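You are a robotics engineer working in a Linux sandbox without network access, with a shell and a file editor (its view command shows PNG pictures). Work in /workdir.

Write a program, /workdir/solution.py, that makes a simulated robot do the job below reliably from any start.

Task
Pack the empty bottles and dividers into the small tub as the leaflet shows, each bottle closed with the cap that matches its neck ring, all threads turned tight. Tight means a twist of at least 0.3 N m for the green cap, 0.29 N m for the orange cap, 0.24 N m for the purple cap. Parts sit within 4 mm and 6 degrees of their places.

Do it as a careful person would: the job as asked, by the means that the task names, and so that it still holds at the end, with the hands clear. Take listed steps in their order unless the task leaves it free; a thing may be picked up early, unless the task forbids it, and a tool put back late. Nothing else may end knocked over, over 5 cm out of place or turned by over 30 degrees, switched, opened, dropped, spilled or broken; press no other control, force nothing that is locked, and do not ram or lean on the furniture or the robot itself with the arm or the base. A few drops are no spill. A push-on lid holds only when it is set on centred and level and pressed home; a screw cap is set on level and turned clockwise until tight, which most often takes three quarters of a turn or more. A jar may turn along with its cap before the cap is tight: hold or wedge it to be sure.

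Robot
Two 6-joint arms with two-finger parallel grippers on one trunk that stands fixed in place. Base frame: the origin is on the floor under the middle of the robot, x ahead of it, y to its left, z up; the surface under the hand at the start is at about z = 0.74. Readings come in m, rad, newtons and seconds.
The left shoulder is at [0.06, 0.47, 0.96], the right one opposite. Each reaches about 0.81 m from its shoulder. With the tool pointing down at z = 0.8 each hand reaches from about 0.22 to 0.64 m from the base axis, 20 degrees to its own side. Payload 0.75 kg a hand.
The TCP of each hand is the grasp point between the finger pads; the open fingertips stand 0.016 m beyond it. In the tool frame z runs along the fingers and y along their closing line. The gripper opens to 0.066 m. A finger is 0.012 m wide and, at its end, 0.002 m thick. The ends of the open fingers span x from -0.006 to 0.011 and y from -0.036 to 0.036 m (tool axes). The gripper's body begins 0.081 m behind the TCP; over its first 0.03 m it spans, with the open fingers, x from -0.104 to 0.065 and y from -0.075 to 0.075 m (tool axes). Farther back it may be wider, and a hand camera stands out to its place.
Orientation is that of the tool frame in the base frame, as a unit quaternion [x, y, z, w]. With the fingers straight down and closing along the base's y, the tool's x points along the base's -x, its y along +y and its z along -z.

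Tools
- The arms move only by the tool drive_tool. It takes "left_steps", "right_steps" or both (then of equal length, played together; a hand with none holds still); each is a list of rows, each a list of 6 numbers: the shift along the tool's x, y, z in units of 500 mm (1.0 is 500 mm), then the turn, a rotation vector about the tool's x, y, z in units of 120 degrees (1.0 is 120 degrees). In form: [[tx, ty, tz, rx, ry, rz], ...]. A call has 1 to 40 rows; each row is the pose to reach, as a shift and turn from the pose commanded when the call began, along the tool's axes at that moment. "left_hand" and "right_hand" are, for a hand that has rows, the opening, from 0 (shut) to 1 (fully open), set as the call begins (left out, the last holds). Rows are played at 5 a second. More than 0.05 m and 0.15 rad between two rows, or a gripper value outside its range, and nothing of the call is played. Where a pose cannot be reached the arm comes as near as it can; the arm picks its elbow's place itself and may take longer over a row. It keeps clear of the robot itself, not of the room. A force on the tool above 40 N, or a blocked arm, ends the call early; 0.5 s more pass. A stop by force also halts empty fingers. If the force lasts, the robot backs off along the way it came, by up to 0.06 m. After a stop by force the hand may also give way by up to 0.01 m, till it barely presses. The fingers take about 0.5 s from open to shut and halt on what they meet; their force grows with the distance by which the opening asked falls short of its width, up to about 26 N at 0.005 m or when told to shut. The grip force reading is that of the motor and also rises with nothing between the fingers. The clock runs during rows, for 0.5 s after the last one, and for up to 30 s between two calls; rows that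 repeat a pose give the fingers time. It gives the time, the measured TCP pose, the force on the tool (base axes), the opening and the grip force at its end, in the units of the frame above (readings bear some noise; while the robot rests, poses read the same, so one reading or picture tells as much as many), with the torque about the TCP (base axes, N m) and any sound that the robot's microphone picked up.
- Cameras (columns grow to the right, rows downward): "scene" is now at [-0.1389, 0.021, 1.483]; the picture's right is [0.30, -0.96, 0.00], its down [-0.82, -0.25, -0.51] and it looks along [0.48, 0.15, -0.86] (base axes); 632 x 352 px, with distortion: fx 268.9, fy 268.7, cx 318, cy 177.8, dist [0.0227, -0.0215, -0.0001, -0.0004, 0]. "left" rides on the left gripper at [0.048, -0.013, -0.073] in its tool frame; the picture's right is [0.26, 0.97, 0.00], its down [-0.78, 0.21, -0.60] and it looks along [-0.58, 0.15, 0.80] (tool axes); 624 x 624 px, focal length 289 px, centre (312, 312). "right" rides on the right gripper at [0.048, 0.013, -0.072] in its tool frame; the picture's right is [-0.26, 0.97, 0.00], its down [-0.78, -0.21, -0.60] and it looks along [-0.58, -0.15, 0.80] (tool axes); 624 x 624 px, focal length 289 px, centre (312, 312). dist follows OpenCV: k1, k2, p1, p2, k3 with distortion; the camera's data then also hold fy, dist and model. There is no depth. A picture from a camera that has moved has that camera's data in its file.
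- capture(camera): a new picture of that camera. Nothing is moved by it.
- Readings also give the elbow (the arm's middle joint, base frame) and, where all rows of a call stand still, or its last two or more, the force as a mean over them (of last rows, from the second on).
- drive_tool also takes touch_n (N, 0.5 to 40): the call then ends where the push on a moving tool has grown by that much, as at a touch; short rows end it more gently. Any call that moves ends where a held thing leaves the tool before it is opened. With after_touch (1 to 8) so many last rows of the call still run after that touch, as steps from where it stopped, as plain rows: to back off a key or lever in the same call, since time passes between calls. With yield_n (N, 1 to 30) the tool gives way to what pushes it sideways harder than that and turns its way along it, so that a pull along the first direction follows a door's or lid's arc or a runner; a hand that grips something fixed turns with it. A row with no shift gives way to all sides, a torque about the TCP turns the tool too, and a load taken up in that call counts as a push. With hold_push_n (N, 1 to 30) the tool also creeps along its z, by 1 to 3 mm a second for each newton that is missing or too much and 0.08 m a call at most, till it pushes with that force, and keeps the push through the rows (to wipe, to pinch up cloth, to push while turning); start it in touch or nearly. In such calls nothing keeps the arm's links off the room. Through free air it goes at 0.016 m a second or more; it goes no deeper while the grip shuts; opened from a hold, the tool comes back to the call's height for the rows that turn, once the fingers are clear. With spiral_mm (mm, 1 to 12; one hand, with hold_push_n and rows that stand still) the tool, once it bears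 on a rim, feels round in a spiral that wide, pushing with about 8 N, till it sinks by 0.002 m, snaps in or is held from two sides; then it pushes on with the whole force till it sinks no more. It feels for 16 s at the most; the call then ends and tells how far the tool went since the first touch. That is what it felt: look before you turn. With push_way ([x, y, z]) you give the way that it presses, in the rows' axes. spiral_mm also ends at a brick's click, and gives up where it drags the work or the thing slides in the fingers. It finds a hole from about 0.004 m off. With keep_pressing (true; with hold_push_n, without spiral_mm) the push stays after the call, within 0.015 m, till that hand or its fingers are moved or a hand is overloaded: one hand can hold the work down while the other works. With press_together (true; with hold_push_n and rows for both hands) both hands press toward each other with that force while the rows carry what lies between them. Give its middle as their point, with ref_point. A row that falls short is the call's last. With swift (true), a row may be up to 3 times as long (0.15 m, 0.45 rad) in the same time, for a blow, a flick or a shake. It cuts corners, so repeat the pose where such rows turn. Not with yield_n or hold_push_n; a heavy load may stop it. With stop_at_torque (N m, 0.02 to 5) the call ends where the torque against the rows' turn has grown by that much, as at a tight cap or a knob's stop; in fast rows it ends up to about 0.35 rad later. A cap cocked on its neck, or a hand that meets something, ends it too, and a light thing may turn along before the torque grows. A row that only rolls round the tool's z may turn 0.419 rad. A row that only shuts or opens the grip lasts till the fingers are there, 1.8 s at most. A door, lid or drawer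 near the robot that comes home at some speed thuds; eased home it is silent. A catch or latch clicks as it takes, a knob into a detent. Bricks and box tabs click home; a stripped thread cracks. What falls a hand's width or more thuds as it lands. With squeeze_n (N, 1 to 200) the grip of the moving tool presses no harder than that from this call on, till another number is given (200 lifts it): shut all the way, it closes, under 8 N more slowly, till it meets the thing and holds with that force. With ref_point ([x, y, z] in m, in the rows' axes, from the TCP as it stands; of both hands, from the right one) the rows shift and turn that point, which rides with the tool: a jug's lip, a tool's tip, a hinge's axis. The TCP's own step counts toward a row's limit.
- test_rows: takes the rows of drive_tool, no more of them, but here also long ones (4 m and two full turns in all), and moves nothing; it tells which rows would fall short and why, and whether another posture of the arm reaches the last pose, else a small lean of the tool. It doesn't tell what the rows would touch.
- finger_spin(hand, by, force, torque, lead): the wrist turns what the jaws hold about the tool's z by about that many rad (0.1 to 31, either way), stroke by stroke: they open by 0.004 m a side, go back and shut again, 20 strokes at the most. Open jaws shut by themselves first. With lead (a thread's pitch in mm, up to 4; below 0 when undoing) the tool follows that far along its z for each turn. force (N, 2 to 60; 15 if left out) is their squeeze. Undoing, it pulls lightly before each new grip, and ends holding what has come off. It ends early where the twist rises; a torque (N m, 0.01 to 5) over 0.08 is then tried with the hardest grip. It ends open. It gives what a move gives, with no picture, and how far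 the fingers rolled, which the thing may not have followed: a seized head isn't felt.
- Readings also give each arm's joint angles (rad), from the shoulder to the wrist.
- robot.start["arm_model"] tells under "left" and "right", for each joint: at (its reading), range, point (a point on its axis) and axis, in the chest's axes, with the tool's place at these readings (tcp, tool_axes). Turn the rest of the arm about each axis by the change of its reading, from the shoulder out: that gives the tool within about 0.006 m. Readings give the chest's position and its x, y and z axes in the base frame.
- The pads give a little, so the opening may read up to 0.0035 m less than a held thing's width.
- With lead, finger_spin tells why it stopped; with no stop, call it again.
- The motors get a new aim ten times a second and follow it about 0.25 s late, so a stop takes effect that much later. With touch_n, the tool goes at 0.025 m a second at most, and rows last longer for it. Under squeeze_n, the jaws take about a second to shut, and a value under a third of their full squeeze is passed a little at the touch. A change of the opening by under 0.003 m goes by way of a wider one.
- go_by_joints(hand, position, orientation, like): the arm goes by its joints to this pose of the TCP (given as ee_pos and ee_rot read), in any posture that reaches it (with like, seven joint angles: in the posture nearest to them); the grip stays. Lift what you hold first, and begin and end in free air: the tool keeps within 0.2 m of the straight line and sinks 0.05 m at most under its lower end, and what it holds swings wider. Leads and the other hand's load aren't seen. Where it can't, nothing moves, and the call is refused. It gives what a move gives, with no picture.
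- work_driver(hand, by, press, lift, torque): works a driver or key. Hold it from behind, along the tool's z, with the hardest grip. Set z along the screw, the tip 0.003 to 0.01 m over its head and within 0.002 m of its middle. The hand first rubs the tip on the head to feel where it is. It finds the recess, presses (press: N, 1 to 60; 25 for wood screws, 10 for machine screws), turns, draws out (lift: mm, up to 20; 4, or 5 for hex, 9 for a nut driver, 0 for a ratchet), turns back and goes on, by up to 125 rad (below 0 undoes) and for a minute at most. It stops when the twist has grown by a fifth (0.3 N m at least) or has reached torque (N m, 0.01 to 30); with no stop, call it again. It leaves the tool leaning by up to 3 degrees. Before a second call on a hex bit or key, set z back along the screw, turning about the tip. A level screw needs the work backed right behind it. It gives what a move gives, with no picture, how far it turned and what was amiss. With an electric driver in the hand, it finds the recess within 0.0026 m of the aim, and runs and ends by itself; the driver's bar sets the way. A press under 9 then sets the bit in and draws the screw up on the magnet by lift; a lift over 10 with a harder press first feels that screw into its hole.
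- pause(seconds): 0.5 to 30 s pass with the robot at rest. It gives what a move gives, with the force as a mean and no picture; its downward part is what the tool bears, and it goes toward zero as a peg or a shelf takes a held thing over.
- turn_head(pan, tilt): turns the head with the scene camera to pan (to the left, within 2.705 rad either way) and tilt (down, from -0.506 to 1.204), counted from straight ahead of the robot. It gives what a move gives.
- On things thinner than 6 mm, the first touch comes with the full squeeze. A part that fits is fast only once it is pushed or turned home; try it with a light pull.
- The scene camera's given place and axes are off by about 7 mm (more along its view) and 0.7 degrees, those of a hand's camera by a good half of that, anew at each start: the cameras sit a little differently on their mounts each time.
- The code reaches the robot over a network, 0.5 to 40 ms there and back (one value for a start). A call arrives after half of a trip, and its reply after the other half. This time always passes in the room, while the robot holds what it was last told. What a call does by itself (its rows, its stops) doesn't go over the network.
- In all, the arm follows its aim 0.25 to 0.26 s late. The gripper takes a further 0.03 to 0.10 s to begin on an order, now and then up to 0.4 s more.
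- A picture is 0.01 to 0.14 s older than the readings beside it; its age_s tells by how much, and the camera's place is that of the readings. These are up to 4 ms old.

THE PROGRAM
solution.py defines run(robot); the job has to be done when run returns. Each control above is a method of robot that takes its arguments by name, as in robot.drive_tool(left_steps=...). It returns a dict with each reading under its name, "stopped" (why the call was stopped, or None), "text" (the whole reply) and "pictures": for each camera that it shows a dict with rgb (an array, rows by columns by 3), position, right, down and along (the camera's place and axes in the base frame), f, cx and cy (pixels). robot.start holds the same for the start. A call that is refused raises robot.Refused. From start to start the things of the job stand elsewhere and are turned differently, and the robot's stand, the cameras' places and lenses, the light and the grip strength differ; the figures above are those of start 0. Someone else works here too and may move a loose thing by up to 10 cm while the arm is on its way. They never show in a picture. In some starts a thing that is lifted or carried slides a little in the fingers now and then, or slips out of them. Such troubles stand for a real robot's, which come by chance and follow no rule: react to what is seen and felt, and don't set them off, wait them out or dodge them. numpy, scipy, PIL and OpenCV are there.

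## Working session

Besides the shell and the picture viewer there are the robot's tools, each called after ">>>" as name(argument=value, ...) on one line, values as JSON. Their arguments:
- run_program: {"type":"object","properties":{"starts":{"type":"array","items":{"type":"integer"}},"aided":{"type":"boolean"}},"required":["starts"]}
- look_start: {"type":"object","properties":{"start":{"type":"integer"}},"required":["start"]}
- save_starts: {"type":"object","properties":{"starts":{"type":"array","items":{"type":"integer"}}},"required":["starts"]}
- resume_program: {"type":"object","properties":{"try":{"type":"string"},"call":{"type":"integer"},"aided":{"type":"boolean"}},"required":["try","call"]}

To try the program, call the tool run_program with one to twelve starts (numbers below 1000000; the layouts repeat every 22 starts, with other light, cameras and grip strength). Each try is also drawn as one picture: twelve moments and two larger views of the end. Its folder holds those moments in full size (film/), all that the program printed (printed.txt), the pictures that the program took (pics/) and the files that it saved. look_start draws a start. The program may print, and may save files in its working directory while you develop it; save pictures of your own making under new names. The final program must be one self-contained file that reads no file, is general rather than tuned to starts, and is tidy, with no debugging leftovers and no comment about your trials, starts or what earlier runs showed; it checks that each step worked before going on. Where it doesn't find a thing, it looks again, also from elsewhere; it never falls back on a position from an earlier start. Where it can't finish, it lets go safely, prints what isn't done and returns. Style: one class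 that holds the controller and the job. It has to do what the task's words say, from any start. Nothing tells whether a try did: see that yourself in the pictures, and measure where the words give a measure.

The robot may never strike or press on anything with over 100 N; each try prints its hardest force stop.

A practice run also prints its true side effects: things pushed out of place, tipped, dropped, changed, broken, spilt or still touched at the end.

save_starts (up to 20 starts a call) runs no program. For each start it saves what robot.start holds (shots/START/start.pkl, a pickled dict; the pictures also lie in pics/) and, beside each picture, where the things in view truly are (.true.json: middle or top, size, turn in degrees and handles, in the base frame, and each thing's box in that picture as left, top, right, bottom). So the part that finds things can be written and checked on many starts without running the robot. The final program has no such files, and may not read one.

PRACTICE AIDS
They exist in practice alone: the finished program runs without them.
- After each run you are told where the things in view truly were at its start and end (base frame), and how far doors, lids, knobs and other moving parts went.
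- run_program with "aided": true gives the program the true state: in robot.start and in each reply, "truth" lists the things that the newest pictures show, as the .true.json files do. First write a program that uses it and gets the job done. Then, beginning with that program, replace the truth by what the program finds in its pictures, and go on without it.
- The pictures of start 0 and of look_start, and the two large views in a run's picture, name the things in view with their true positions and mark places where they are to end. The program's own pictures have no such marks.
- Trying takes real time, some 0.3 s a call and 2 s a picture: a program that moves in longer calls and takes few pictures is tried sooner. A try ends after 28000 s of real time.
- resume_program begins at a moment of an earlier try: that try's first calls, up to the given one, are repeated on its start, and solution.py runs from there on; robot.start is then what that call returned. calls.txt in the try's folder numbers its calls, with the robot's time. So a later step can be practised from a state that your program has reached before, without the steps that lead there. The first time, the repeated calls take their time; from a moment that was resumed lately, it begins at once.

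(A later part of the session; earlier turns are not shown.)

```bash
cd /workdir && ls && wc -l src/*.py
```

```text
b2.py
base.py
boxfit.py
build.py
crop.py
design.py
e1.py
e10.py
e2.py
e3.py
e4.py
e5.py
e6.py
e7.py
e8.py
e9.py
ev.py
g1.py
g2.py
g3.py
g4.py
g5.py
g6.py
g7.py
g8.py
g9.py
kin.py
lay.py
lg.sh
lib.py
mem.py
mont.py
pics
plan_test.py
pt.sh
pv.py
rp.py
runs
sfm.py
sfm0.pkl
sfm9.pkl
shots
solution.py
src
start0
t
tg.py
tr.py
v
v1.py
v2.py
v3.py
   176 src/a_geometry.py
   151 src/b_things.py
   238 src/c_pictures.py
    80 src/d_search.py
    37 src/k_class.py
   250 src/m_motion.py
   291 src/n_seeing.py
   251 src/p_handling.py
   159 src/q_tub.py
    33 src/r_dividers.py
    28 src/s_bottles.py
   155 src/t_caps.py
   106 src/u_finish.py
    73 src/z_dev.py
     2 src/z_run.py
  2030 total
```

```bash
cd /workdir && cat src/t_caps.py
```

```text
    # ---- Caps ----

    def plan_cap(self, cap, bottle):
        """The capping hand comes straight down, its wrist wound back for a long clockwise stroke."""
        hand, grasps = self.capper, cap_grasps([0])
        targets = shift(*mouth(bottle)) @ turn(2, rad(np.arange(0, 360, 15)))
        wound = -SIDE[hand] * inverse(hand, targets @ grasps.poses[0, 0])[0][0, :, 5]
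        return self.plan_carry([hand], cap, grasps, targets, 4 * abs(wound + 2.5), [0.06 * Z])

    def pick_up_cap(self, bottle):
        """Takes a cap for the bottle; one that lies out of reach is passed on by way of the table."""
        for cap in self.all('cap', sort=bottle.sort, place='lost'):
            self.find_again(cap)
        cap = min(self.all('cap', sort=bottle.sort, place='table'),
                  key=lambda cap: norm(cap.pose[:3, 3] - SHOULDER[self.capper]))
        plan = self.plan_cap(cap, bottle)
        if plan is None or plan.pick.cost > 9:
            self.put_aside(cap, self.station_room(), self.capper)
            plan = self.plan_cap(cap, bottle)
        return plan if plan and self.take(plan) and self.bring_over(plan) else None

    def hold_neck(self, bottle):
        """A level grip of the bottle's neck, under the cap's place, from the holding arm's side."""
        hand, before = self.holder, mouth(bottle)
        inward = heading(-self.row_of(hand) * self.tub.pose[:3, 1])
        yaw, pitch = grid(rad(np.arange(-25, 26, 5)), rad([86, 90, 94]))
        poses = shift(*before - 0.027 * Z) @ tool(inward + yaw, pitch, np.pi) @ shift(z=-0.011)
        paths = poses[:, None] @ shift(z=np.array([-0.055, -0.03, 0]))
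        hold = self.choose(hand, paths, (yaw / 0.3) ** 2 + ((pitch - np.pi / 2) / 0.1) ** 2, 0.046, self.solids(bottle),
                           margin=0.0, comfort=0.012)
        if hold is None:
            raise RuntimeError('the neck of the %s bottle is out of reach' % bottle.sort)
        self.travel(hand, hold.joints[0], 0.046)
        if not self.look_at(bottle, hand, self.capper):
            return False
        _, near, there = shift(*mouth(bottle) - before) @ hold.path
        self.glide(hand, near)
        self.settle(hand, 0.0015)
        self.glide(hand, there, step=0.012)
        got = self.grip(hand, 0)
        self.note('hold', got, self.miss(hand) * 1000, hold.cost, hold.room, self.pose(hand)[2, 3])  #dev
        return 0.018 < got < 0.036

    def free_neck(self):
        if self.width(self.holder) < 0.04:
            self.grip(self.holder, 0.046)
            self.glide(self.holder, self.pose(self.holder) @ shift(z=-0.055))

    def set_cap(self, plan, bottle):
        """Sets the held cap level on the neck; tells whether it has sunk onto the start of the thread."""
        hand, arm = self.capper, self.arm[self.capper]
        plan.targets = shift(*mouth(bottle) - plan.targets[0, :3, 3]) @ plan.targets
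        if not self.holds(hand) or not self.plan_put(plan, invert(arm.hold)):
            return False
        if distance(self.pose(hand), plan.put.path[0]) > 0.012:
            self.bring_over(plan)
        for _ in range(3):
            pictures = [self.snap(camera) for camera in SIDE]
            self.spot(bottle, pictures)
            if not self.check_hold(hand, pictures, bottle):
                return False
            goal = shift(*mouth(bottle) - plan.target[:3, 3]) @ plan.target @ invert(arm.hold)
            self.glide(hand, shift(z=0.014) @ goal)
            self.settle(hand, 0.0008, arm.hold[:3, 3])
            self.tell(arm.held, 'cap hover', untwist(arm.hold @ plan.grasp) * 1000)  #dev
            self.glide(hand, shift(z=-0.003) @ goal, step=0.006, rest=(1,))
            self.tell(arm.held, 'cap down', self.miss(hand, goal) * 1000, self.yaws())  #dev
            if self.miss(hand, goal)[2] > -0.004:
                if distance(arm.hold, invert(plan.grasp)) > 0.003:
                    self.regrip(bottle)
                return True
            self.glide(hand, shift(z=0.045) @ goal)
        return False

    def wrist(self):
        """How far the capping hand is turned clockwise."""
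        return -SIDE[self.capper] * self.joints(self.capper)[5]

    def roll(self, angle, sink=0.0, step=0.3, **options):
        """Turns the capping hand about its own axis (clockwise, seen from above) and follows a thread down."""
        hand, count = self.capper, int(abs(angle) / step) + 1
        part = np.arange(1, count + 1) / count
        done = self.play(hand, self.arm[hand].command @ turn(2, angle * part) @ shift(z=sink * part), **options)
        self.arm[hand].aim = self.joints(hand)
        return done

    def regrip(self, bottle, wrist=-2.5):
        """Takes a new, square grip of the cap on the bottle, with the wrist at this angle."""
        hand, arm = self.capper, self.arm[self.capper]
        centre = (self.pose(hand) @ arm.hold)[:3, 3]
        self.grip(hand, 0.04)
        self.glide(hand, shift(*centre[:2], mouth(bottle)[2] + 0.0125) @ tool(heading(-self.pose(hand)[:3, 0])))
        self.roll(wrist - self.wrist(), step=0.4)
        got = self.grip(hand, 0)
        self.note('regrip', got, self.pose(hand)[:3, 3])  #dev
        self.set_held(hand, arm.held, invert(cap_grasps([0]).poses[0, 0]))

    def screw(self, bottle):
        """Turns the cap stroke by stroke until it is snug; one that jams early or never takes is taken off again."""
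        hand, turned = self.capper, 0.0
        for stroke in range(4):
            if stroke:
                self.regrip(bottle)
            start = self.wrist()
            free = self.roll(2.7 - start, 0.002, stop_at_torque=0.14)
            turned += self.wrist() - start
            self.tell(self.arm[hand].held, 'stroke', np.degrees(turned), free, self.pose(hand)[:3, 3], self.yaws())  #dev
            if not free:
                break
        if not free and turned > rad(200):
            return True
        self.roll(-2.7 - self.wrist(), -0.002)
        self.glide(hand, shift(z=0.045) @ self.pose(hand), step=0.008)
        return False

    def tighten(self, wanted):
        """Turns on in small steps; returns the greatest twist, less the wrist's own friction."""
        hand, most = self.capper, 0.0
        for _ in range(20):
            self.roll(rad(3), step=0.03)
            first = self.state[hand + '_ft_torque'][2]
            self.play(hand, [self.arm[hand].command] * 2)
            most = max(most, (first + self.state[hand + '_ft_torque'][2]) / 2 - 0.05)
            self.note('tighten', first, self.state[hand + '_ft_torque'][2], self.state[self.holder + '_ft_torque'][2], self.yaws())  #dev
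            if most > wanted:
                break
        return most

    def close_bottle(self, colour):
        """Screws a cap onto the bottle in the holding arm's row, while that arm keeps the bottle from turning."""
        plan = None
        for _ in range(6):
            self.free_neck()
            if not self.holds(self.capper):
                self.bring_tub()
            bottle = self.in_cell(colour, self.row_of(self.holder))
            if not self.holds(self.capper):
                plan = self.pick_up_cap(bottle)
            if plan and self.hold_neck(bottle) and self.set_cap(plan, bottle) and self.screw(bottle):
                plan.thing.twist = self.tighten(1.25 * TIGHT[colour])
                self.let_go(self.capper, 0.042, 'tub')
                self.free_neck()
                plan.thing.seat = shift(*bottle.seat[:3, 3] + (BOTTLE_HALF - 0.004) * Z)
                plan.thing.pose = self.tub.pose @ plan.thing.seat
                self.tell(plan.thing, 'closed', plan.thing.twist)  #dev
                return
        raise RuntimeError('a bottle could not be closed with its %s cap' % colour)

    def close_bottles(self):
        """The holding arm reaches only the nearer row, so the tub is turned round for the other one."""
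        for turns in (0, 1):
            self.bring_tub(turns)
            for colour in COLUMNS:
                self.close_bottle(colour)
                self.checkpoint('cap%d%s' % (turns, colour))  #dev
```

```bash
cd /workdir && cat src/a_geometry.py src/b_things.py src/k_class.py
```

```text
"""Packs dividers and bottles into the tub in the leaflet's order, then screws the caps on tight."""
import contextlib
import itertools
from types import SimpleNamespace

import cv2
import numpy as np
from scipy import ndimage, sparse
from scipy.sparse import csgraph
from scipy.spatial.transform import Rotation

norm, rad = np.linalg.norm, np.radians
X, Y, Z = np.eye(3)

# ---- The robot ----
SIDE = {'left': 1, 'right': -1}
OTHER = {'left': 'right', 'right': 'left'}
SHOULDER = {hand: np.array([0.06, 0.47 * side, 0.96]) for hand, side in SIDE.items()}
UPPER_ARM, FOREARM, WRIST_TO_TCP = np.array([0.0595, 0, 0.3]), 0.3, 0.1998
JOINT_LOW = np.array([-3.054, -1.815, 0.035, -3.054, -1.8326, -3.054])
JOINT_HIGH = np.array([3.054, 1.2217, 3.1067, 3.054, 2.199, 3.054])
REACH = 0.583  # farther from the shoulder, the wrist is too near the stretched arm
FULL_OPENING = 0.066
ARM_SPREAD = np.repeat([0.025, 0.025, 0.0008, 0.005], 3)  # how far joint readings and camera mounts may be off
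CAMERA_SPREAD = np.repeat([0.001, 0.004], 3)  # and what then remains unknown of a camera's pose


def turn(axis, angle):
    """Poses (4 x 4, batched like angle) that turn about axis 0, 1 or 2."""
    angle = np.asarray(angle, float)
    pose = np.tile(np.eye(4), angle.shape + (1, 1))
    i, j = (axis + 1) % 3, (axis + 2) % 3
    pose[..., i, i] = pose[..., j, j] = np.cos(angle)
    pose[..., j, i] = np.sin(angle)
    pose[..., i, j] = -np.sin(angle)
    return pose


def shift(x=0.0, y=0.0, z=0.0):
    """Poses that shift; the three parts may be arrays."""
    step = np.stack(np.broadcast_arrays(x, y, z), -1)
    pose = np.tile(np.eye(4), step.shape[:-1] + (1, 1))
    pose[..., :3, 3] = step
    return pose


def flat(x, y, yaw, z=0.0):
    """Level poses at a place and heading."""
    return shift(x, y, z) @ turn(2, yaw)


def tool(yaw, pitch=0.0, roll=0.0):
    """Tool attitudes: straight down at pitch 0, else leaning so that the fingers point toward yaw."""
    return turn(2, yaw) @ turn(1, np.pi - np.asarray(pitch)) @ turn(2, roll)


def invert(pose):
    return np.linalg.inv(pose)


def carry(pose, points):
    """Points (n x 3) moved by one pose or by a batch of poses."""
    return points @ np.swapaxes(pose[..., :3, :3], -1, -2) + pose[..., None, :3, 3]


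def twist(step):
    """The pose for a shift and a rotation vector."""
    pose = shift(*step[:3])
    pose[:3, :3] = Rotation.from_rotvec(step[3:]).as_matrix()
    return pose


def untwist(pose):
    return np.concatenate([pose[..., :3, 3], Rotation.from_matrix(pose[..., :3, :3]).as_rotvec()], -1)


def between(start, end, count):
    """Poses along the straight way from start (left out) to end."""
    step = untwist(invert(start) @ end)
    return np.array([start @ twist(step * k / count) for k in range(1, count + 1)])


def wrap(angle, period=2 * np.pi):
    return (angle + period / 2) % period - period / 2


def heading(vector):
    return np.arctan2(vector[..., 1], vector[..., 0])


def grid(*values):
    """All combinations of the values, as one flat array for each."""
    return [axis.ravel() for axis in np.meshgrid(*values, indexing='ij')]


def links(hand, joints):
    """The poses of elbow, wrist and tool."""
    sign, q = -SIDE[hand], np.moveaxis(np.asarray(joints), -1, 0)
    elbow = shift(*SHOULDER[hand]) @ turn(2, sign * q[0]) @ turn(1, q[1]) @ shift(*UPPER_ARM) @ turn(1, q[2])
    wrist = elbow @ shift(z=FOREARM) @ turn(2, sign * q[3]) @ turn(1, q[4])
    return elbow, wrist, wrist @ turn(2, sign * q[5]) @ shift(z=WRIST_TO_TCP)


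def forward(hand, joints):
    return links(hand, joints)[2]


def inverse(hand, pose):
    """Joint angles for both postures of the wrist (first axis), and the wrist's distance from the shoulder."""
    sign = -SIDE[hand]
    wrist = pose[..., :3, 3] - WRIST_TO_TCP * pose[..., :3, 2] - SHOULDER[hand]
    span, upper, kink = norm(wrist, axis=-1), norm(UPPER_ARM), np.arctan2(UPPER_ARM[0], UPPER_ARM[2])
    bend = np.arccos(np.clip((span ** 2 - upper ** 2 - FOREARM ** 2) / (2 * upper * FOREARM), -1, 1))
    waist = heading(wrist)
    shoulder = (np.arctan2(norm(wrist[..., :2], axis=-1), wrist[..., 2]) - kink
                - np.arctan2(FOREARM * np.sin(bend), upper + FOREARM * np.cos(bend)))
    rest = turn(1, -shoulder - bend - kink) @ turn(2, -waist) @ pose
    return np.array([np.stack([sign * waist, shoulder, bend + kink,
                               sign * np.arctan2(flip * rest[..., 1, 2], flip * rest[..., 0, 2]),
                               flip * np.arccos(np.clip(rest[..., 2, 2], -1, 1)),
                               sign * np.arctan2(flip * rest[..., 2, 1], -flip * rest[..., 2, 0])], -1)
                     for flip in (1, -1)]), span


def nearest_joints(hand, pose, like):
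    options = inverse(hand, pose)[0]
    options = np.where(abs(options - like) > np.pi, like + wrap(options - like), options)
    return options[abs(options - like).sum(1).argmin()]


def lag(hand, joints, way):
    """How far the soft joints rest from their command after moving each its way (-1, 0 or 1)."""
    elbow, wrist, tip = links(hand, joints)
    out = turn(2, -SIDE[hand] * joints[0])[:3, 0]
    load = out @ (8.2 * elbow[:3, 3] + 11.4 * wrist[:3, 3] - 19.6 * SHOULDER[hand] + 0.7 * tip[:3, 2])
    droop = 0.7 * np.cross(tip[:3, 2], -Z)
    sag = [0, 3 + 3.1 * load, 6.5, -15 * SIDE[hand] * droop @ elbow[:3, 2], 8 * droop @ wrist[:3, 1], 0]
    friction = [3, 8 + 1.75 * abs(load), 7.5, 3, 5, 3]
    return 0.001 * (np.array(sag) - way * np.array(friction))


def hand_balls(opening):
    """Balls (x, y, z, radius, in the tool frame) that outline the gripper."""
    depth = np.linspace(0.015, -0.069, 9)
    known = [-0.07, -0.055, -0.04, -0.02, 0.0, 0.015]
    back, front, inner, outer = (np.interp(depth, known, values) / 1000 for values in (
        [-19, -27, -23, -14, -6, -2], [19, 28, 22, 14, 11, 7], [9, 8, 6, 4, 1, 0], [28, 29, 27, 19, 10, 2]))
    fingers = [np.c_[x, side * (opening / 2 + y), depth, 0 * depth] for side in (1, -1)
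               for x, y in ((back, inner), (front, inner), (back, outer), (front, outer), ((back + front) / 2, outer))]
    rail = [[0, y, -0.09, 0.015] for y in np.linspace(-0.063, 0.063, 7)]
    cameras = [[x, y, z, size] for y in (-0.012, 0.012)
               for x, z, size in ((0.048, -0.081, 0.013), (-0.085, -0.11, 0.022), (-0.055, -0.115, 0.022))]
    wrist = [[0, 0, z, 0.036] for z in (-0.115, -0.155, -0.2)]
    return np.vstack(fingers + [rail, cameras, wrist])


def block(pose, half, radius=0.0):
    """A solid: a box with its upright edges grown by radius (a cylinder, where it has no width)."""
    return invert(pose), np.array(half, float), radius


def rod(start, end, radius):
    along = (end - start) / norm(end - start)
    pose = shift(*(start + end) / 2) @ turn(2, heading(along)) @ turn(1, np.arccos(np.clip(along[2], -1, 1)))
    return block(pose, [0, 0, norm(end - start) / 2], radius)


def gap(points, solids):
    """The distance from each point to the nearest solid, below zero inside of one."""
    least = np.full(points.shape[:-1], np.inf)
    for to_local, half, radius in solids:
        x, y, z = np.moveaxis(abs(points @ to_local[:3, :3].T + to_local[:3, 3]) - half, -1, 0)
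        side = np.hypot(np.maximum(x, 0), np.maximum(y, 0)) + np.minimum(np.maximum(x, y), 0) - radius
        outside = np.hypot(np.maximum(side, 0), np.maximum(z, 0))
        least = np.minimum(least, outside + np.minimum(np.maximum(side, z), 0))
    return least
# ---- The things ----
TABLE = 0.74
RIM, FLOOR = 0.09, 0.004  # heights on the tub
TUB_HALF = np.array([0.103, 0.0705])
WALL = np.array([0.0975, 0.065])  # middle of the tub's walls
CELL = np.array([0.0652, 0.0326])
RIB = 0.0326
DIVIDER_LENGTH, DIVIDER_HEIGHT = {'long': 0.189, 'short': 0.124}, 0.096
RACK_PITCH, RACK_FLOOR = 0.0355, 0.008
BOTTLE_HALF, BOTTLE_RADIUS = 0.094, 0.027  # a bottle's x runs from its middle to its neck
CAP_RADIUS, CAP_HEIGHT = 0.0155, 0.015
LEAFLET_HALF = 0.21
COLUMNS = ('green', 'orange', 'purple')  # the leaflet's order, from one end of the tub to the other
TIGHT = {'green': 0.30, 'orange': 0.29, 'purple': 0.24}
HELD = {  # how far a thing may be off in the fingers, along and about its own axes
    'divider': np.array([0.003, 0.001, 0.003, 0.008, 0.035, 0.008]), 'bottle': np.array([0.003, 0.0015, 0.005, 0, 0.05, 0.015]),
    'cap': np.array([0.003, 0.001, 0.002, 0.01, 0.04, 0])}
SETTLED = np.array([0.003, 0.003, 0, 0, 0, 0.02])  # and the tub, since it was last seen
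PLAY = {'divider': 0.0005, 'bottle': 0.0035, 'cap': 0.0035}  # of what sits in the tub
PADDLE_HEIGHT, PADDLE_WIDTH, PADDLE_PLAY = 0.155, 0.034, 0.92  # of the fingers among the necks
UPRIGHT = turn(1, -np.pi / 2)


def make(kind, sort, place, pose=None):
    """A thing; place is a word for where it is, seat the pose in the tub's frame where it belongs."""
    return SimpleNamespace(kind=kind, sort=sort, place=place, pose=pose, seat=None, twist=0.0)


def resting(kind, place):
    """The pose of a thing that lies at this place (x, y, yaw) on the table."""
    return flat(*place, TABLE + {'bottle': BOTTLE_RADIUS, 'cap': CAP_HEIGHT / 2}.get(kind, 0))


def cell(colour, row):
    """Where the middle of a bottle belongs, in the tub's frame."""
    return shift((COLUMNS.index(colour) - 1) * CELL[0], row * CELL[1], FLOOR + BOTTLE_HALF)


def mouth(bottle):
    return (bottle.pose @ [BOTTLE_HALF, 0, 0, 1])[:3]


def freedom(thing, slide, spin):
    """How far, along and about its own axes, a thing that rests on something may be off."""
    if thing.kind == 'bottle' and thing.pose[2, 0] > 0.7:
        return np.array([0, slide, slide, 0, 0, 0])
    return np.array([slide, slide, 0, 0, 0, spin * (thing.kind != 'cap')])


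def solids_of(thing):
    pose = thing.pose
    if thing.kind == 'leaflet':
        return [block(pose @ turn(1, 0.2) @ shift(0.1, 0, 0.18), [0.1, LEAFLET_HALF, 0.2])]
    if thing.kind == 'tub':
        return [block(pose @ shift(*(side * (WALL + 0.002) * axis), RIM / 2), [*np.where(axis, 0.004, TUB_HALF), RIM / 2])
                for side in (1, -1) for axis in np.eye(2)]
    if thing.kind == 'divider':
        return [block(pose, [DIVIDER_LENGTH[thing.sort] / 2, 0.003, DIVIDER_HEIGHT / 2])]
    if thing.kind == 'rack':
        return [block(pose @ shift(z=0.012), [0.036, 0.052, 0.012])]
    if thing.kind == 'cap':
        return [block(pose, [0, 0, CAP_HEIGHT / 2], CAP_RADIUS)]
    return [rod(*carry(pose, np.outer(ends, X)), radius)
            for ends, radius in (((-0.094, 0.045), 0.028), ((0.045, 0.06), 0.023), ((0.06, 0.094), 0.015))]


def balls_of(thing):
    """Balls (x, y, z, radius, in its own frame) that outline a thing."""
    if thing.kind == 'divider':
        half = DIVIDER_LENGTH[thing.sort] / 2
        return np.array([[x, 0, z, 0.003] for x in np.linspace(-half, half, 11) for z in (-0.045, 0, 0.045)])
    if thing.kind == 'rack':
        return np.array([[x, y, 0.012, 0.012] for x in np.linspace(-0.026, 0.026, 4) for y in np.linspace(-0.042, 0.042, 5)])
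    if thing.kind == 'cap':
        return np.array([[0.009 * np.cos(a), 0.009 * np.sin(a), 0, 0.007] for a in np.arange(6) * np.pi / 3])
    return np.array([[x, 0, 0, 0.028] for x in np.linspace(-0.068, 0.035, 6)] + [[0.06, 0, 0, 0.018], [0.08, 0, 0, 0.015]])


def placed_balls(thing, pose):
    balls = balls_of(thing)
    return np.c_[carry(pose, balls[:, :3]), balls[:, 3]]


def tub_room(places, balls):
    """For places of the tub (x, y, yaw), the room to the nearest of the balls, seen from above."""
    room, cos, sin = np.full(places.shape[:-1], 1.0), np.cos(places[..., 2]), np.sin(places[..., 2])
    for x, y, _, radius in balls:
        dx, dy = x - places[..., 0], y - places[..., 1]
        a, b = abs(cos * dx + sin * dy) - TUB_HALF[0] - 0.004, abs(cos * dy - sin * dx) - TUB_HALF[1]
        room = np.minimum(room, np.hypot(np.maximum(a, 0), np.maximum(b, 0)) + np.minimum(np.maximum(a, b), 0) - radius)
    return room


def place_of(pose):
    """x, y and yaw of a level pose."""
    return np.array([pose[0, 3], pose[1, 3], heading(pose[:3, 0])])


def above(poses, *heights):
    """Paths (n x steps) that pass each of the poses at these heights over it."""
    return shift(z=np.array(heights)) @ poses[:, None]


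def distance(pose, other):
    """How far two poses are apart; a turn counts by what it does at 0.1 m."""
    return norm(untwist(invert(pose) @ other) * [1, 1, 1, 0.1, 0.1, 0.1])


# ---- Grasps ----
def grasps_of(poses, cost, opening, width, rise):
    """Tool poses in a thing's frame (sorts x variants; the variants of a sort hold it alike) and their cost;
    the opening to come with, the least and most width when it is held, and how far it is lifted."""
    return SimpleNamespace(poses=poses, cost=cost, opening=opening, width=width, rise=rise)


def body_grasps():
    along, pitch, roll = grid([-0.04, -0.005], rad([-45, -30, -15, 0, 15, 30, 45]), [0, np.pi])
    poses, lean = shift(along) @ tool(0, pitch, roll) @ shift(z=-0.003), rad([0, -10, 10, -20, 20])
    cost = ((pitch / 0.5) ** 2 + 15 * abs(along) + 2 * (roll > 0))[:, None] + (lean / 0.2) ** 2
    return grasps_of(turn(0, lean) @ poses[:, None], cost, FULL_OPENING, (0.045, 0.06), 0.09)


def neck_grasps():
    pitch, lean = rad([[30], [20], [40]]), rad([0, -15, 15, -30, 30])
    cost = 20 * (pitch - rad(30)) ** 2 + (lean / 0.3) ** 2
    return grasps_of(turn(0, lean) @ shift(0.086) @ tool(np.pi, pitch), cost, 0.046, (0.017, 0.027), 0.13)


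def cap_grasps(pitches):
    pitch, yaw = np.meshgrid(rad(pitches), rad(np.arange(0, 360, 15)), indexing='ij')
    poses = shift(z=0.004) @ tool(yaw, pitch) @ shift(-0.002 * np.sin(pitch), 0, -0.009)
    return grasps_of(poses, (rad(pitches) / 0.6) ** 2, 0.046, (0.026, 0.034), 0.09)


def divider_grasps(places, rise):
    """Pinches of the top edge at these places along it."""
    along, pitch, roll = grid(places, rad(np.arange(-50, 51, 10)), [0, np.pi])
    poses = shift(along, 0, DIVIDER_HEIGHT / 2 - 0.016) @ tool(0, pitch, roll) @ shift(z=-0.012)
    return grasps_of(poses[:, None], (pitch / 0.6) ** 2, 0.02, (0.001, 0.006), rise)


def wall_grasps():
    """Pinches of the tub's wall at its rim."""
    poses, cost = [], []
    for quarter in range(4):
        depth = WALL[1 - quarter % 2]
        along, pitch, roll = grid([-0.04, 0.04] if quarter % 2 else [-0.066, 0, 0.066],
                                  rad([-50, -35, -20, 0, 20, 35, 50]), [0, np.pi])
        poses.append(turn(2, quarter * np.pi / 2) @ shift(along, depth, RIM - 0.009) @ tool(0, pitch, roll) @ shift(z=-0.007))
        cost.append((pitch / 0.5) ** 2 + 400 * (along ** 2 + depth ** 2))
    return grasps_of(np.vstack(poses), np.concatenate(cost), 0.024, (0.001, 0.012), 0)
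class Packer:
    """The controller of both arms, what is known of the table, and the job."""

    def __init__(self, robot):
        self.robot, self.state = robot, robot.start
        self.random = np.random.default_rng(0)
        self.arm = {hand: SimpleNamespace(offset=np.zeros(6), seat=np.eye(4), mount=np.eye(4),
                                          gain=np.ones(3, np.float32), load=None, held=None) for hand in SIDE}
        for hand in SIDE:
            self.forget_command(hand)
            self.arm[hand].lens = invert(self.read_pose(hand)) @ camera_pose(robot.start['pictures'][hand])
        self.things, self.tub, self.rack = [], None, None
        self.edge, self.back = 0.3, 0.7  # x of the table's near edge and of the leaflet's foot
        self.capper = self.holder = self.station = None

    def all(self, kind, **wanted):
        return [thing for thing in self.things
                if thing.kind == kind and all(getattr(thing, key) == value for key, value in wanted.items())]

    def free_hands(self):
        return [hand for hand in SIDE if self.arm[hand].held is None]

    def cargo(self, thing):
        """What sits in the thing and moves with it."""
        return [other for other in self.things if thing is self.tub and other.place == 'tub']

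    def solids(self, *skip):
        """The table, what is stored at its back, and the things that no hand holds."""
        fixed = [block(shift(z=TABLE - 0.5), [2, 2, 0.5]), block(shift(self.back + 0.55, 0, TABLE), [0.5, 2, 0.12])]
        things = [thing for thing in self.things if thing.place not in ('hand', 'lost') and id(thing) not in map(id, skip)]
        return fixed + [solid for thing in things for solid in solids_of(thing)]

    def move(self, thing, pose):
        """Notes where a thing is; what sits in it goes along."""
        thing.pose = pose
        for other in self.cargo(thing):
            other.pose = pose @ other.seat
```

```bash
cd /workdir && cat src/m_motion.py
```

```text
    # ---- Moving the arms ----

    def read_joints(self, hand):
        return np.delete(self.state[hand + '_joint angles'], 2)

    def joints(self, hand):
        return self.read_joints(hand) + self.arm[hand].offset

    def read_pose(self, hand):
        pose = shift(*self.state[hand + '_ee_pos'])
        pose[:3, :3] = Rotation.from_quat(self.state[hand + '_ee_rot']).as_matrix()
        return pose

    def correction(self, hand, read_joints):
        """What turns a pose as the motors read it into the true one."""
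        return forward(hand, read_joints + self.arm[hand].offset) @ invert(forward(hand, read_joints))

    def pose(self, hand):
        return self.correction(hand, self.read_joints(hand)) @ self.read_pose(hand)

    def goal(self, hand):
        return forward(hand, self.arm[hand].aim)

    def width(self, hand):
        return self.state[hand + '_gripper_width']

    def forget_command(self, hand):
        """After a stop the robot goes on from about the measured pose."""
        arm = self.arm[hand]
        arm.command, arm.aim, arm.way, arm.extra = self.read_pose(hand), self.joints(hand), np.zeros(6), np.zeros(6)
        arm.in_step = False

    def play(self, hand, poses, opening=None, **options):
        """Sends commanded poses as rows; tells whether they all ran."""
        arm, rows = self.arm[hand], []
        for start, end in zip([arm.command] + list(poses), poses):
            step = untwist(invert(start) @ end)
            rolls_only = norm(step[3:5]) < 1e-6 and norm(step[:2]) < 1e-6
            rows += list(between(start, end, int(max(norm(step[:3]) / 0.048, norm(step[3:]) / (0.41 if rolls_only else 0.145))) + 1))
        if opening is not None:
            options[hand + '_hand'] = float(np.clip(opening / FULL_OPENING, 0, 1))
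        while rows:
            turned = norm(untwist(invert(arm.command) @ np.array(rows[:40]))[:, 3:], axis=1)
            count = int(np.argmax(np.r_[turned, np.pi] > 2.0))
            steps = untwist(invert(arm.command) @ np.array(rows[:count])) / np.repeat([0.5, rad(120)], 3)
            self.state = self.robot.drive_tool(**{hand + '_steps': steps.tolist()}, **options)
            arm.command, rows = rows[count - 1], rows[count:]
            self.trace(hand)  #dev
            if self.state['stopped'] or 'out of reach' in self.state['text']:
                self.forget_command(hand)
                return False
        return True

    def command_for(self, hand, lead=1):
        """The command that brings the arm to its aim; without the lead for friction, the one that keeps it there."""
        arm = self.arm[hand]
        return forward(hand, arm.aim - arm.offset - lag(hand, arm.aim, lead * arm.way) + lead * arm.extra)

    def follow(self, hand, path, rest=(1, 0), **options):
        """Follows true joint angles row by row, leading each joint by its friction; rest lists the leads at the end."""
        arm, poses = self.arm[hand], []
        arm.aim, arm.way, arm.extra = self.joints(hand), np.zeros(6), np.zeros(6)
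        arm.aim += self.wrist_slack(arm.aim, path[0])
        last = arm.aim
        for joints in path:
            moves = abs(joints - last) > 0.0015
            arm.way, last = np.where(moves, np.sign(joints - last), arm.way), np.where(moves, joints, last)
            if not poses:
                poses.append(self.command_for(hand))
            arm.aim = joints
            poses.append(self.command_for(hand))
        return self.play(hand, poses + [self.command_for(hand, lead) for lead in rest], **options)

    @staticmethod
    def wrist_slack(joints, other):
        """The part of the difference that a nearly straight wrist can take up without turning the tool."""
        idle = np.array([0, 0, 0, 1, 0, -1.0])
        return idle * np.clip(idle @ (other - joints) / 2, -0.05, 0.05) * (abs(joints[4]) < 0.3)

    def glide(self, hand, goal, step=0.02, angle=0.1, **options):
        """Moves the tool along a straight line."""
        start, path = self.pose(hand), [self.joints(hand)]
        way = untwist(invert(start) @ goal)
        for pose in between(start, goal, int(max(norm(way[:3]) / step, norm(way[3:]) / angle)) + 1):
            path.append(nearest_joints(hand, pose, path[-1]))
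        return self.follow(hand, path[1:], **options)

    def miss(self, hand, goal=None, focus=(0, 0, 0)):
        """Shift (of the focus, a point in the tool frame) and turn that are left to the goal."""
        goal, pose = self.goal(hand) if goal is None else goal, self.pose(hand)
        return np.r_[(goal - pose)[:3] @ np.r_[focus, 1], untwist(goal @ invert(pose))[3:]]

    def settle(self, hand, tolerance=0.0012, focus=(0, 0, 0), tries=4):
        """Nudges the joints that friction has left off their aim."""
        arm, weight = self.arm[hand], np.array([1, 1, 0.6, 0.08, 0.08, 0.08])
        for _ in range(tries):
            error = self.miss(hand, focus=focus) * weight
            if norm(error) < tolerance or norm(error) > 0.03:
                break
            effect = np.array([self.miss(hand, forward(hand, arm.aim + step), focus) * weight - error
                               for step in 0.001 * np.eye(6)]).T / 0.001
            change = np.linalg.solve(effect.T @ effect + 0.02 ** 2 * np.eye(6), effect.T @ error)
            matter = abs(change) * norm(effect, axis=0)
            chosen = matter > min(tolerance / 2, 0.9 * matter.max())
            onward = np.sign(change) == arm.way
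            arm.extra = np.where(chosen, np.where(onward, arm.extra + change, -0.3 * change), arm.extra)
            arm.way = np.where(chosen, np.sign(change), arm.way)
            self.play(hand, [self.command_for(hand, lead) for lead in (1, 1, 1, 0)])
        return norm(self.miss(hand, focus=focus) * weight)

    def grip(self, hand, opening, **options):
        """Sets the opening and gives the fingers time; returns the width that they come to."""
        self.play(hand, [self.arm[hand].command] * 4, opening, **options)
        return self.width(hand)

    def swing(self, hand, goal, **options):
        """Moves all joints evenly; a way through the straight wrist is left to go_by_joints."""
        start = self.joints(hand)
        if min(abs(start[4]), abs(goal[4])) > 0.2 and start[4] * goal[4] > 0:
            poses = forward(hand, np.linspace(start, goal, 9))
            steps = untwist(invert(poses[:-1]) @ poses[1:])
            count = int(8 * max(norm(steps[:, :3], axis=1).max() / 0.04, norm(steps[:, 3:], axis=1).max() / 0.14)) + 1
            return self.follow(hand, np.linspace(start, goal, count + 1)[1:], **options)
        if options.get('opening') is not None:
            self.grip(hand, options['opening'])
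        return all(self.jump(hand, joints) for joints in np.linspace(start, goal, int(abs(goal - start).max() / 0.9) + 2)[1:])

    def jump(self, hand, goal):
        """Goes by the joints; this also pins down the pose that the robot takes as commanded."""
        arm, start = self.arm[hand], self.joints(hand)
        arm.aim, arm.way, arm.extra = goal, np.sign(goal - start) * (abs(goal - start) > 0.02), np.zeros(6)
        command = self.command_for(hand)
        try:
            self.state = self.robot.go_by_joints(
                hand=hand, position=command[:3, 3].tolist(), like=np.insert(goal - arm.offset, 2, 0).tolist(),
                orientation=Rotation.from_matrix(command[:3, :3]).as_quat().tolist())
        except self.robot.Refused as why:
            self.note('refused', why)  #dev
            return self.follow(hand, np.linspace(start, goal, 13)[1:])
        arm.command, arm.in_step = command, True
        self.trace(hand, 'joints')  #dev
        if self.state['stopped']:
            self.forget_command(hand)
        return not self.state['stopped']

    # ---- Planning motions ----

    def arm_solids(self, hand, joints=None):
        elbow, wrist, tip = links(hand, self.joints(hand) if joints is None else joints)
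        return [rod(SHOULDER[hand], elbow[:3, 3], 0.04), rod(elbow[:3, 3], wrist[:3, 3], 0.04),
                block(tip @ shift(z=-0.16), [0, 0, 0.07], 0.04), block(tip @ shift(z=-0.09), [0.03, 0.076, 0.016]),
                block(tip @ shift(-0.022, 0, -0.105), [0.082, 0.025, 0.033]),
                block(tip @ shift(z=-0.055), [0.028, self.width(hand) / 2 + 0.029, 0.02]),
                block(tip @ shift(z=-0.01), [0.016, self.width(hand) / 2 + 0.02, 0.026])]

    def clearance(self, hand, joints, opening, solids, load=None):
        """How near hand, forearm and load come to the solids and to the robot's stand, for each posture."""
        elbow, wrist, tip = links(hand, joints)
        balls = hand_balls(opening) if load is None else np.vstack([hand_balls(opening), load])
        forearm = carry(elbow, np.outer([0.05, 0.12, 0.19, 0.25], Z))
        points = np.concatenate([carry(tip, balls[:, :3]), forearm], -2)
        stand = [block(shift(*SHOULDER[hand] - 0.1 * Z), [0, 0, 0.17], 0.11), block(shift(z=0.4), [0.186, 1, 0.44])]
        return (gap(points, solids + stand) - np.r_[balls[:, 3], [0.036] * 4]).min(-1)

    @staticmethod
    def strain(hand, paths):
        """Joints and cost (infinite where out of range) of tool paths (n x steps), for both wrist postures."""
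        joints, span = inverse(hand, paths)
        room = np.minimum(joints - JOINT_LOW, JOINT_HIGH - joints).min(-1)
        cost = ((np.maximum(span - 0.545, 0) / 0.02) ** 2 + (np.maximum(0.3 - room, 0) / 0.15) ** 2
                + (np.maximum(0.45 - abs(joints[..., 4]), 0) / 0.15) ** 2)
        cost = np.where((span > REACH) | (room < 0.1) | (abs(joints[..., 4]) < 0.12), np.inf, cost).max(-1)
        if paths.shape[1] > 1:
            cost[abs(np.diff(joints, axis=-2)).max((-1, -2)) > 1.3] = np.inf
        return joints, cost

    def choose(self, hand, paths, cost, opening, solids, load=None, margin=0.002, comfort=0.02, like=None):
        """The best of the tool paths that is in reach and clear, or None."""
        like = self.joints(hand) if like is None else like
        joints, strain = self.strain(hand, paths)
        total = (strain + cost + 0.15 * abs(joints[:, :, 0] - like).sum(-1)).ravel()
        joints, order, best = joints.reshape((-1,) + joints.shape[2:]), np.argsort(total), None
        order = order[np.isfinite(total[order])]
        for batch in np.split(order, range(40, len(order), 40)):
            if not len(batch) or best and total[batch[0]] > best.cost:
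                break
            room = self.clearance(hand, joints[batch], opening, solids, load).min(-1)
            rating = np.where(room < margin, np.inf, total[batch] + 6 * np.maximum(1 - room / comfort, 0) ** 2)
            k = rating.argmin()
            if rating[k] < (best.cost if best else np.inf):
                index = batch[k] % len(paths)
                best = SimpleNamespace(hand=hand, index=index, path=paths[index], joints=joints[batch[k]],
                                       cost=rating[k], room=room[k])
        return best

    def route(self, hand, goal, opening, solids):
        """Waypoints in joint space that keep clear on the way to the goal."""
        start, load = self.joints(hand), self.arm[hand].load

        def rate(route):
            way = np.vstack([np.linspace(a, b, int(abs(b - a).max() / 0.07) + 2) for a, b in zip(route, route[1:])])
            room = self.clearance(hand, way, opening, solids, load)
            tips = forward(hand, way)[:, :3, 3]
            wanted = np.minimum.reduce([np.full(len(way), 0.03)] + [
                room[end] - 0.002 + 0.2 * norm(tips - tips[end], axis=1) for end in (0, -1)])
            return min((room - wanted).min(), (REACH + 0.012 - inverse(hand, forward(hand, way))[1]).min())

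        def raised(joints, angle):
            return np.clip(joints - angle * np.array([0, 1, -0.5, 0, 0, 0]), JOINT_LOW + 0.1, JOINT_HIGH - 0.1)

        routes = [[start, goal]]
        for angle in (0.2, 0.4, 0.7):
            up, over = raised(start, angle), raised(goal, angle)
            routes += [[start, (up + over) / 2, goal], [start, over, goal], [start, up, goal], [start, up, over, goal]]
        for _ in range(60):
            angles = self.random.uniform(0.1, 0.8, 3)
            middle = raised((start + goal) / 2 + self.random.normal(0, 0.35, 6), angles[2])
            routes.append([start, raised(start, angles[0] / 2), middle, raised(goal, angles[1] / 2), goal])
        best, best_rating = None, -np.inf
        for route in routes:
            rating = rate(route)
            if rating > best_rating:
                best, best_rating = route, rating
            if rating >= 0:
                break
        self.note('route', len(best), round(best_rating, 4), [f.name for f in traceback.extract_stack()[-5:-2]]) if best_rating < 0 else 0  #dev
        if best_rating < -0.022:
            raise RuntimeError('there is no clear way for the %s arm' % hand)
        return best[1:]

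    def travel(self, hand, goal, opening=None):
        """Goes through free air to these joint angles."""
        for _ in range(3):
            if not self.arm[hand].in_step:
                self.jump(hand, self.joints(hand) - [0, 0.025, 0, 0, 0, 0])
            solids = self.solids() + self.arm_solids(OTHER[hand])
            if self.holds(OTHER[hand]):
                solids += solids_of(self.arm[OTHER[hand]].held)
            route = self.route(hand, goal, max(self.width(hand), opening or 0), solids)
            if all(self.swing(hand, joints, opening=opening, rest=(1, 0) * (joints is route[-1])) for joints in route):
                if norm(self.miss(hand, forward(hand, goal))[:3]) < 0.014:
                    return
                self.note('off', self.miss(hand, forward(hand, goal)) * 1000)  #dev
                self.arm[hand].in_step = False
        raise RuntimeError('the %s arm did not get where it should' % hand)

    def park(self, hand):
        pose = shift(0.27, 0.5 * SIDE[hand], 1.04) @ tool(0.35 * SIDE[hand], 0.1)
        if norm(self.miss(hand, pose)[:3]) > 0.03:
            self.travel(hand, inverse(hand, pose)[0][0])
```

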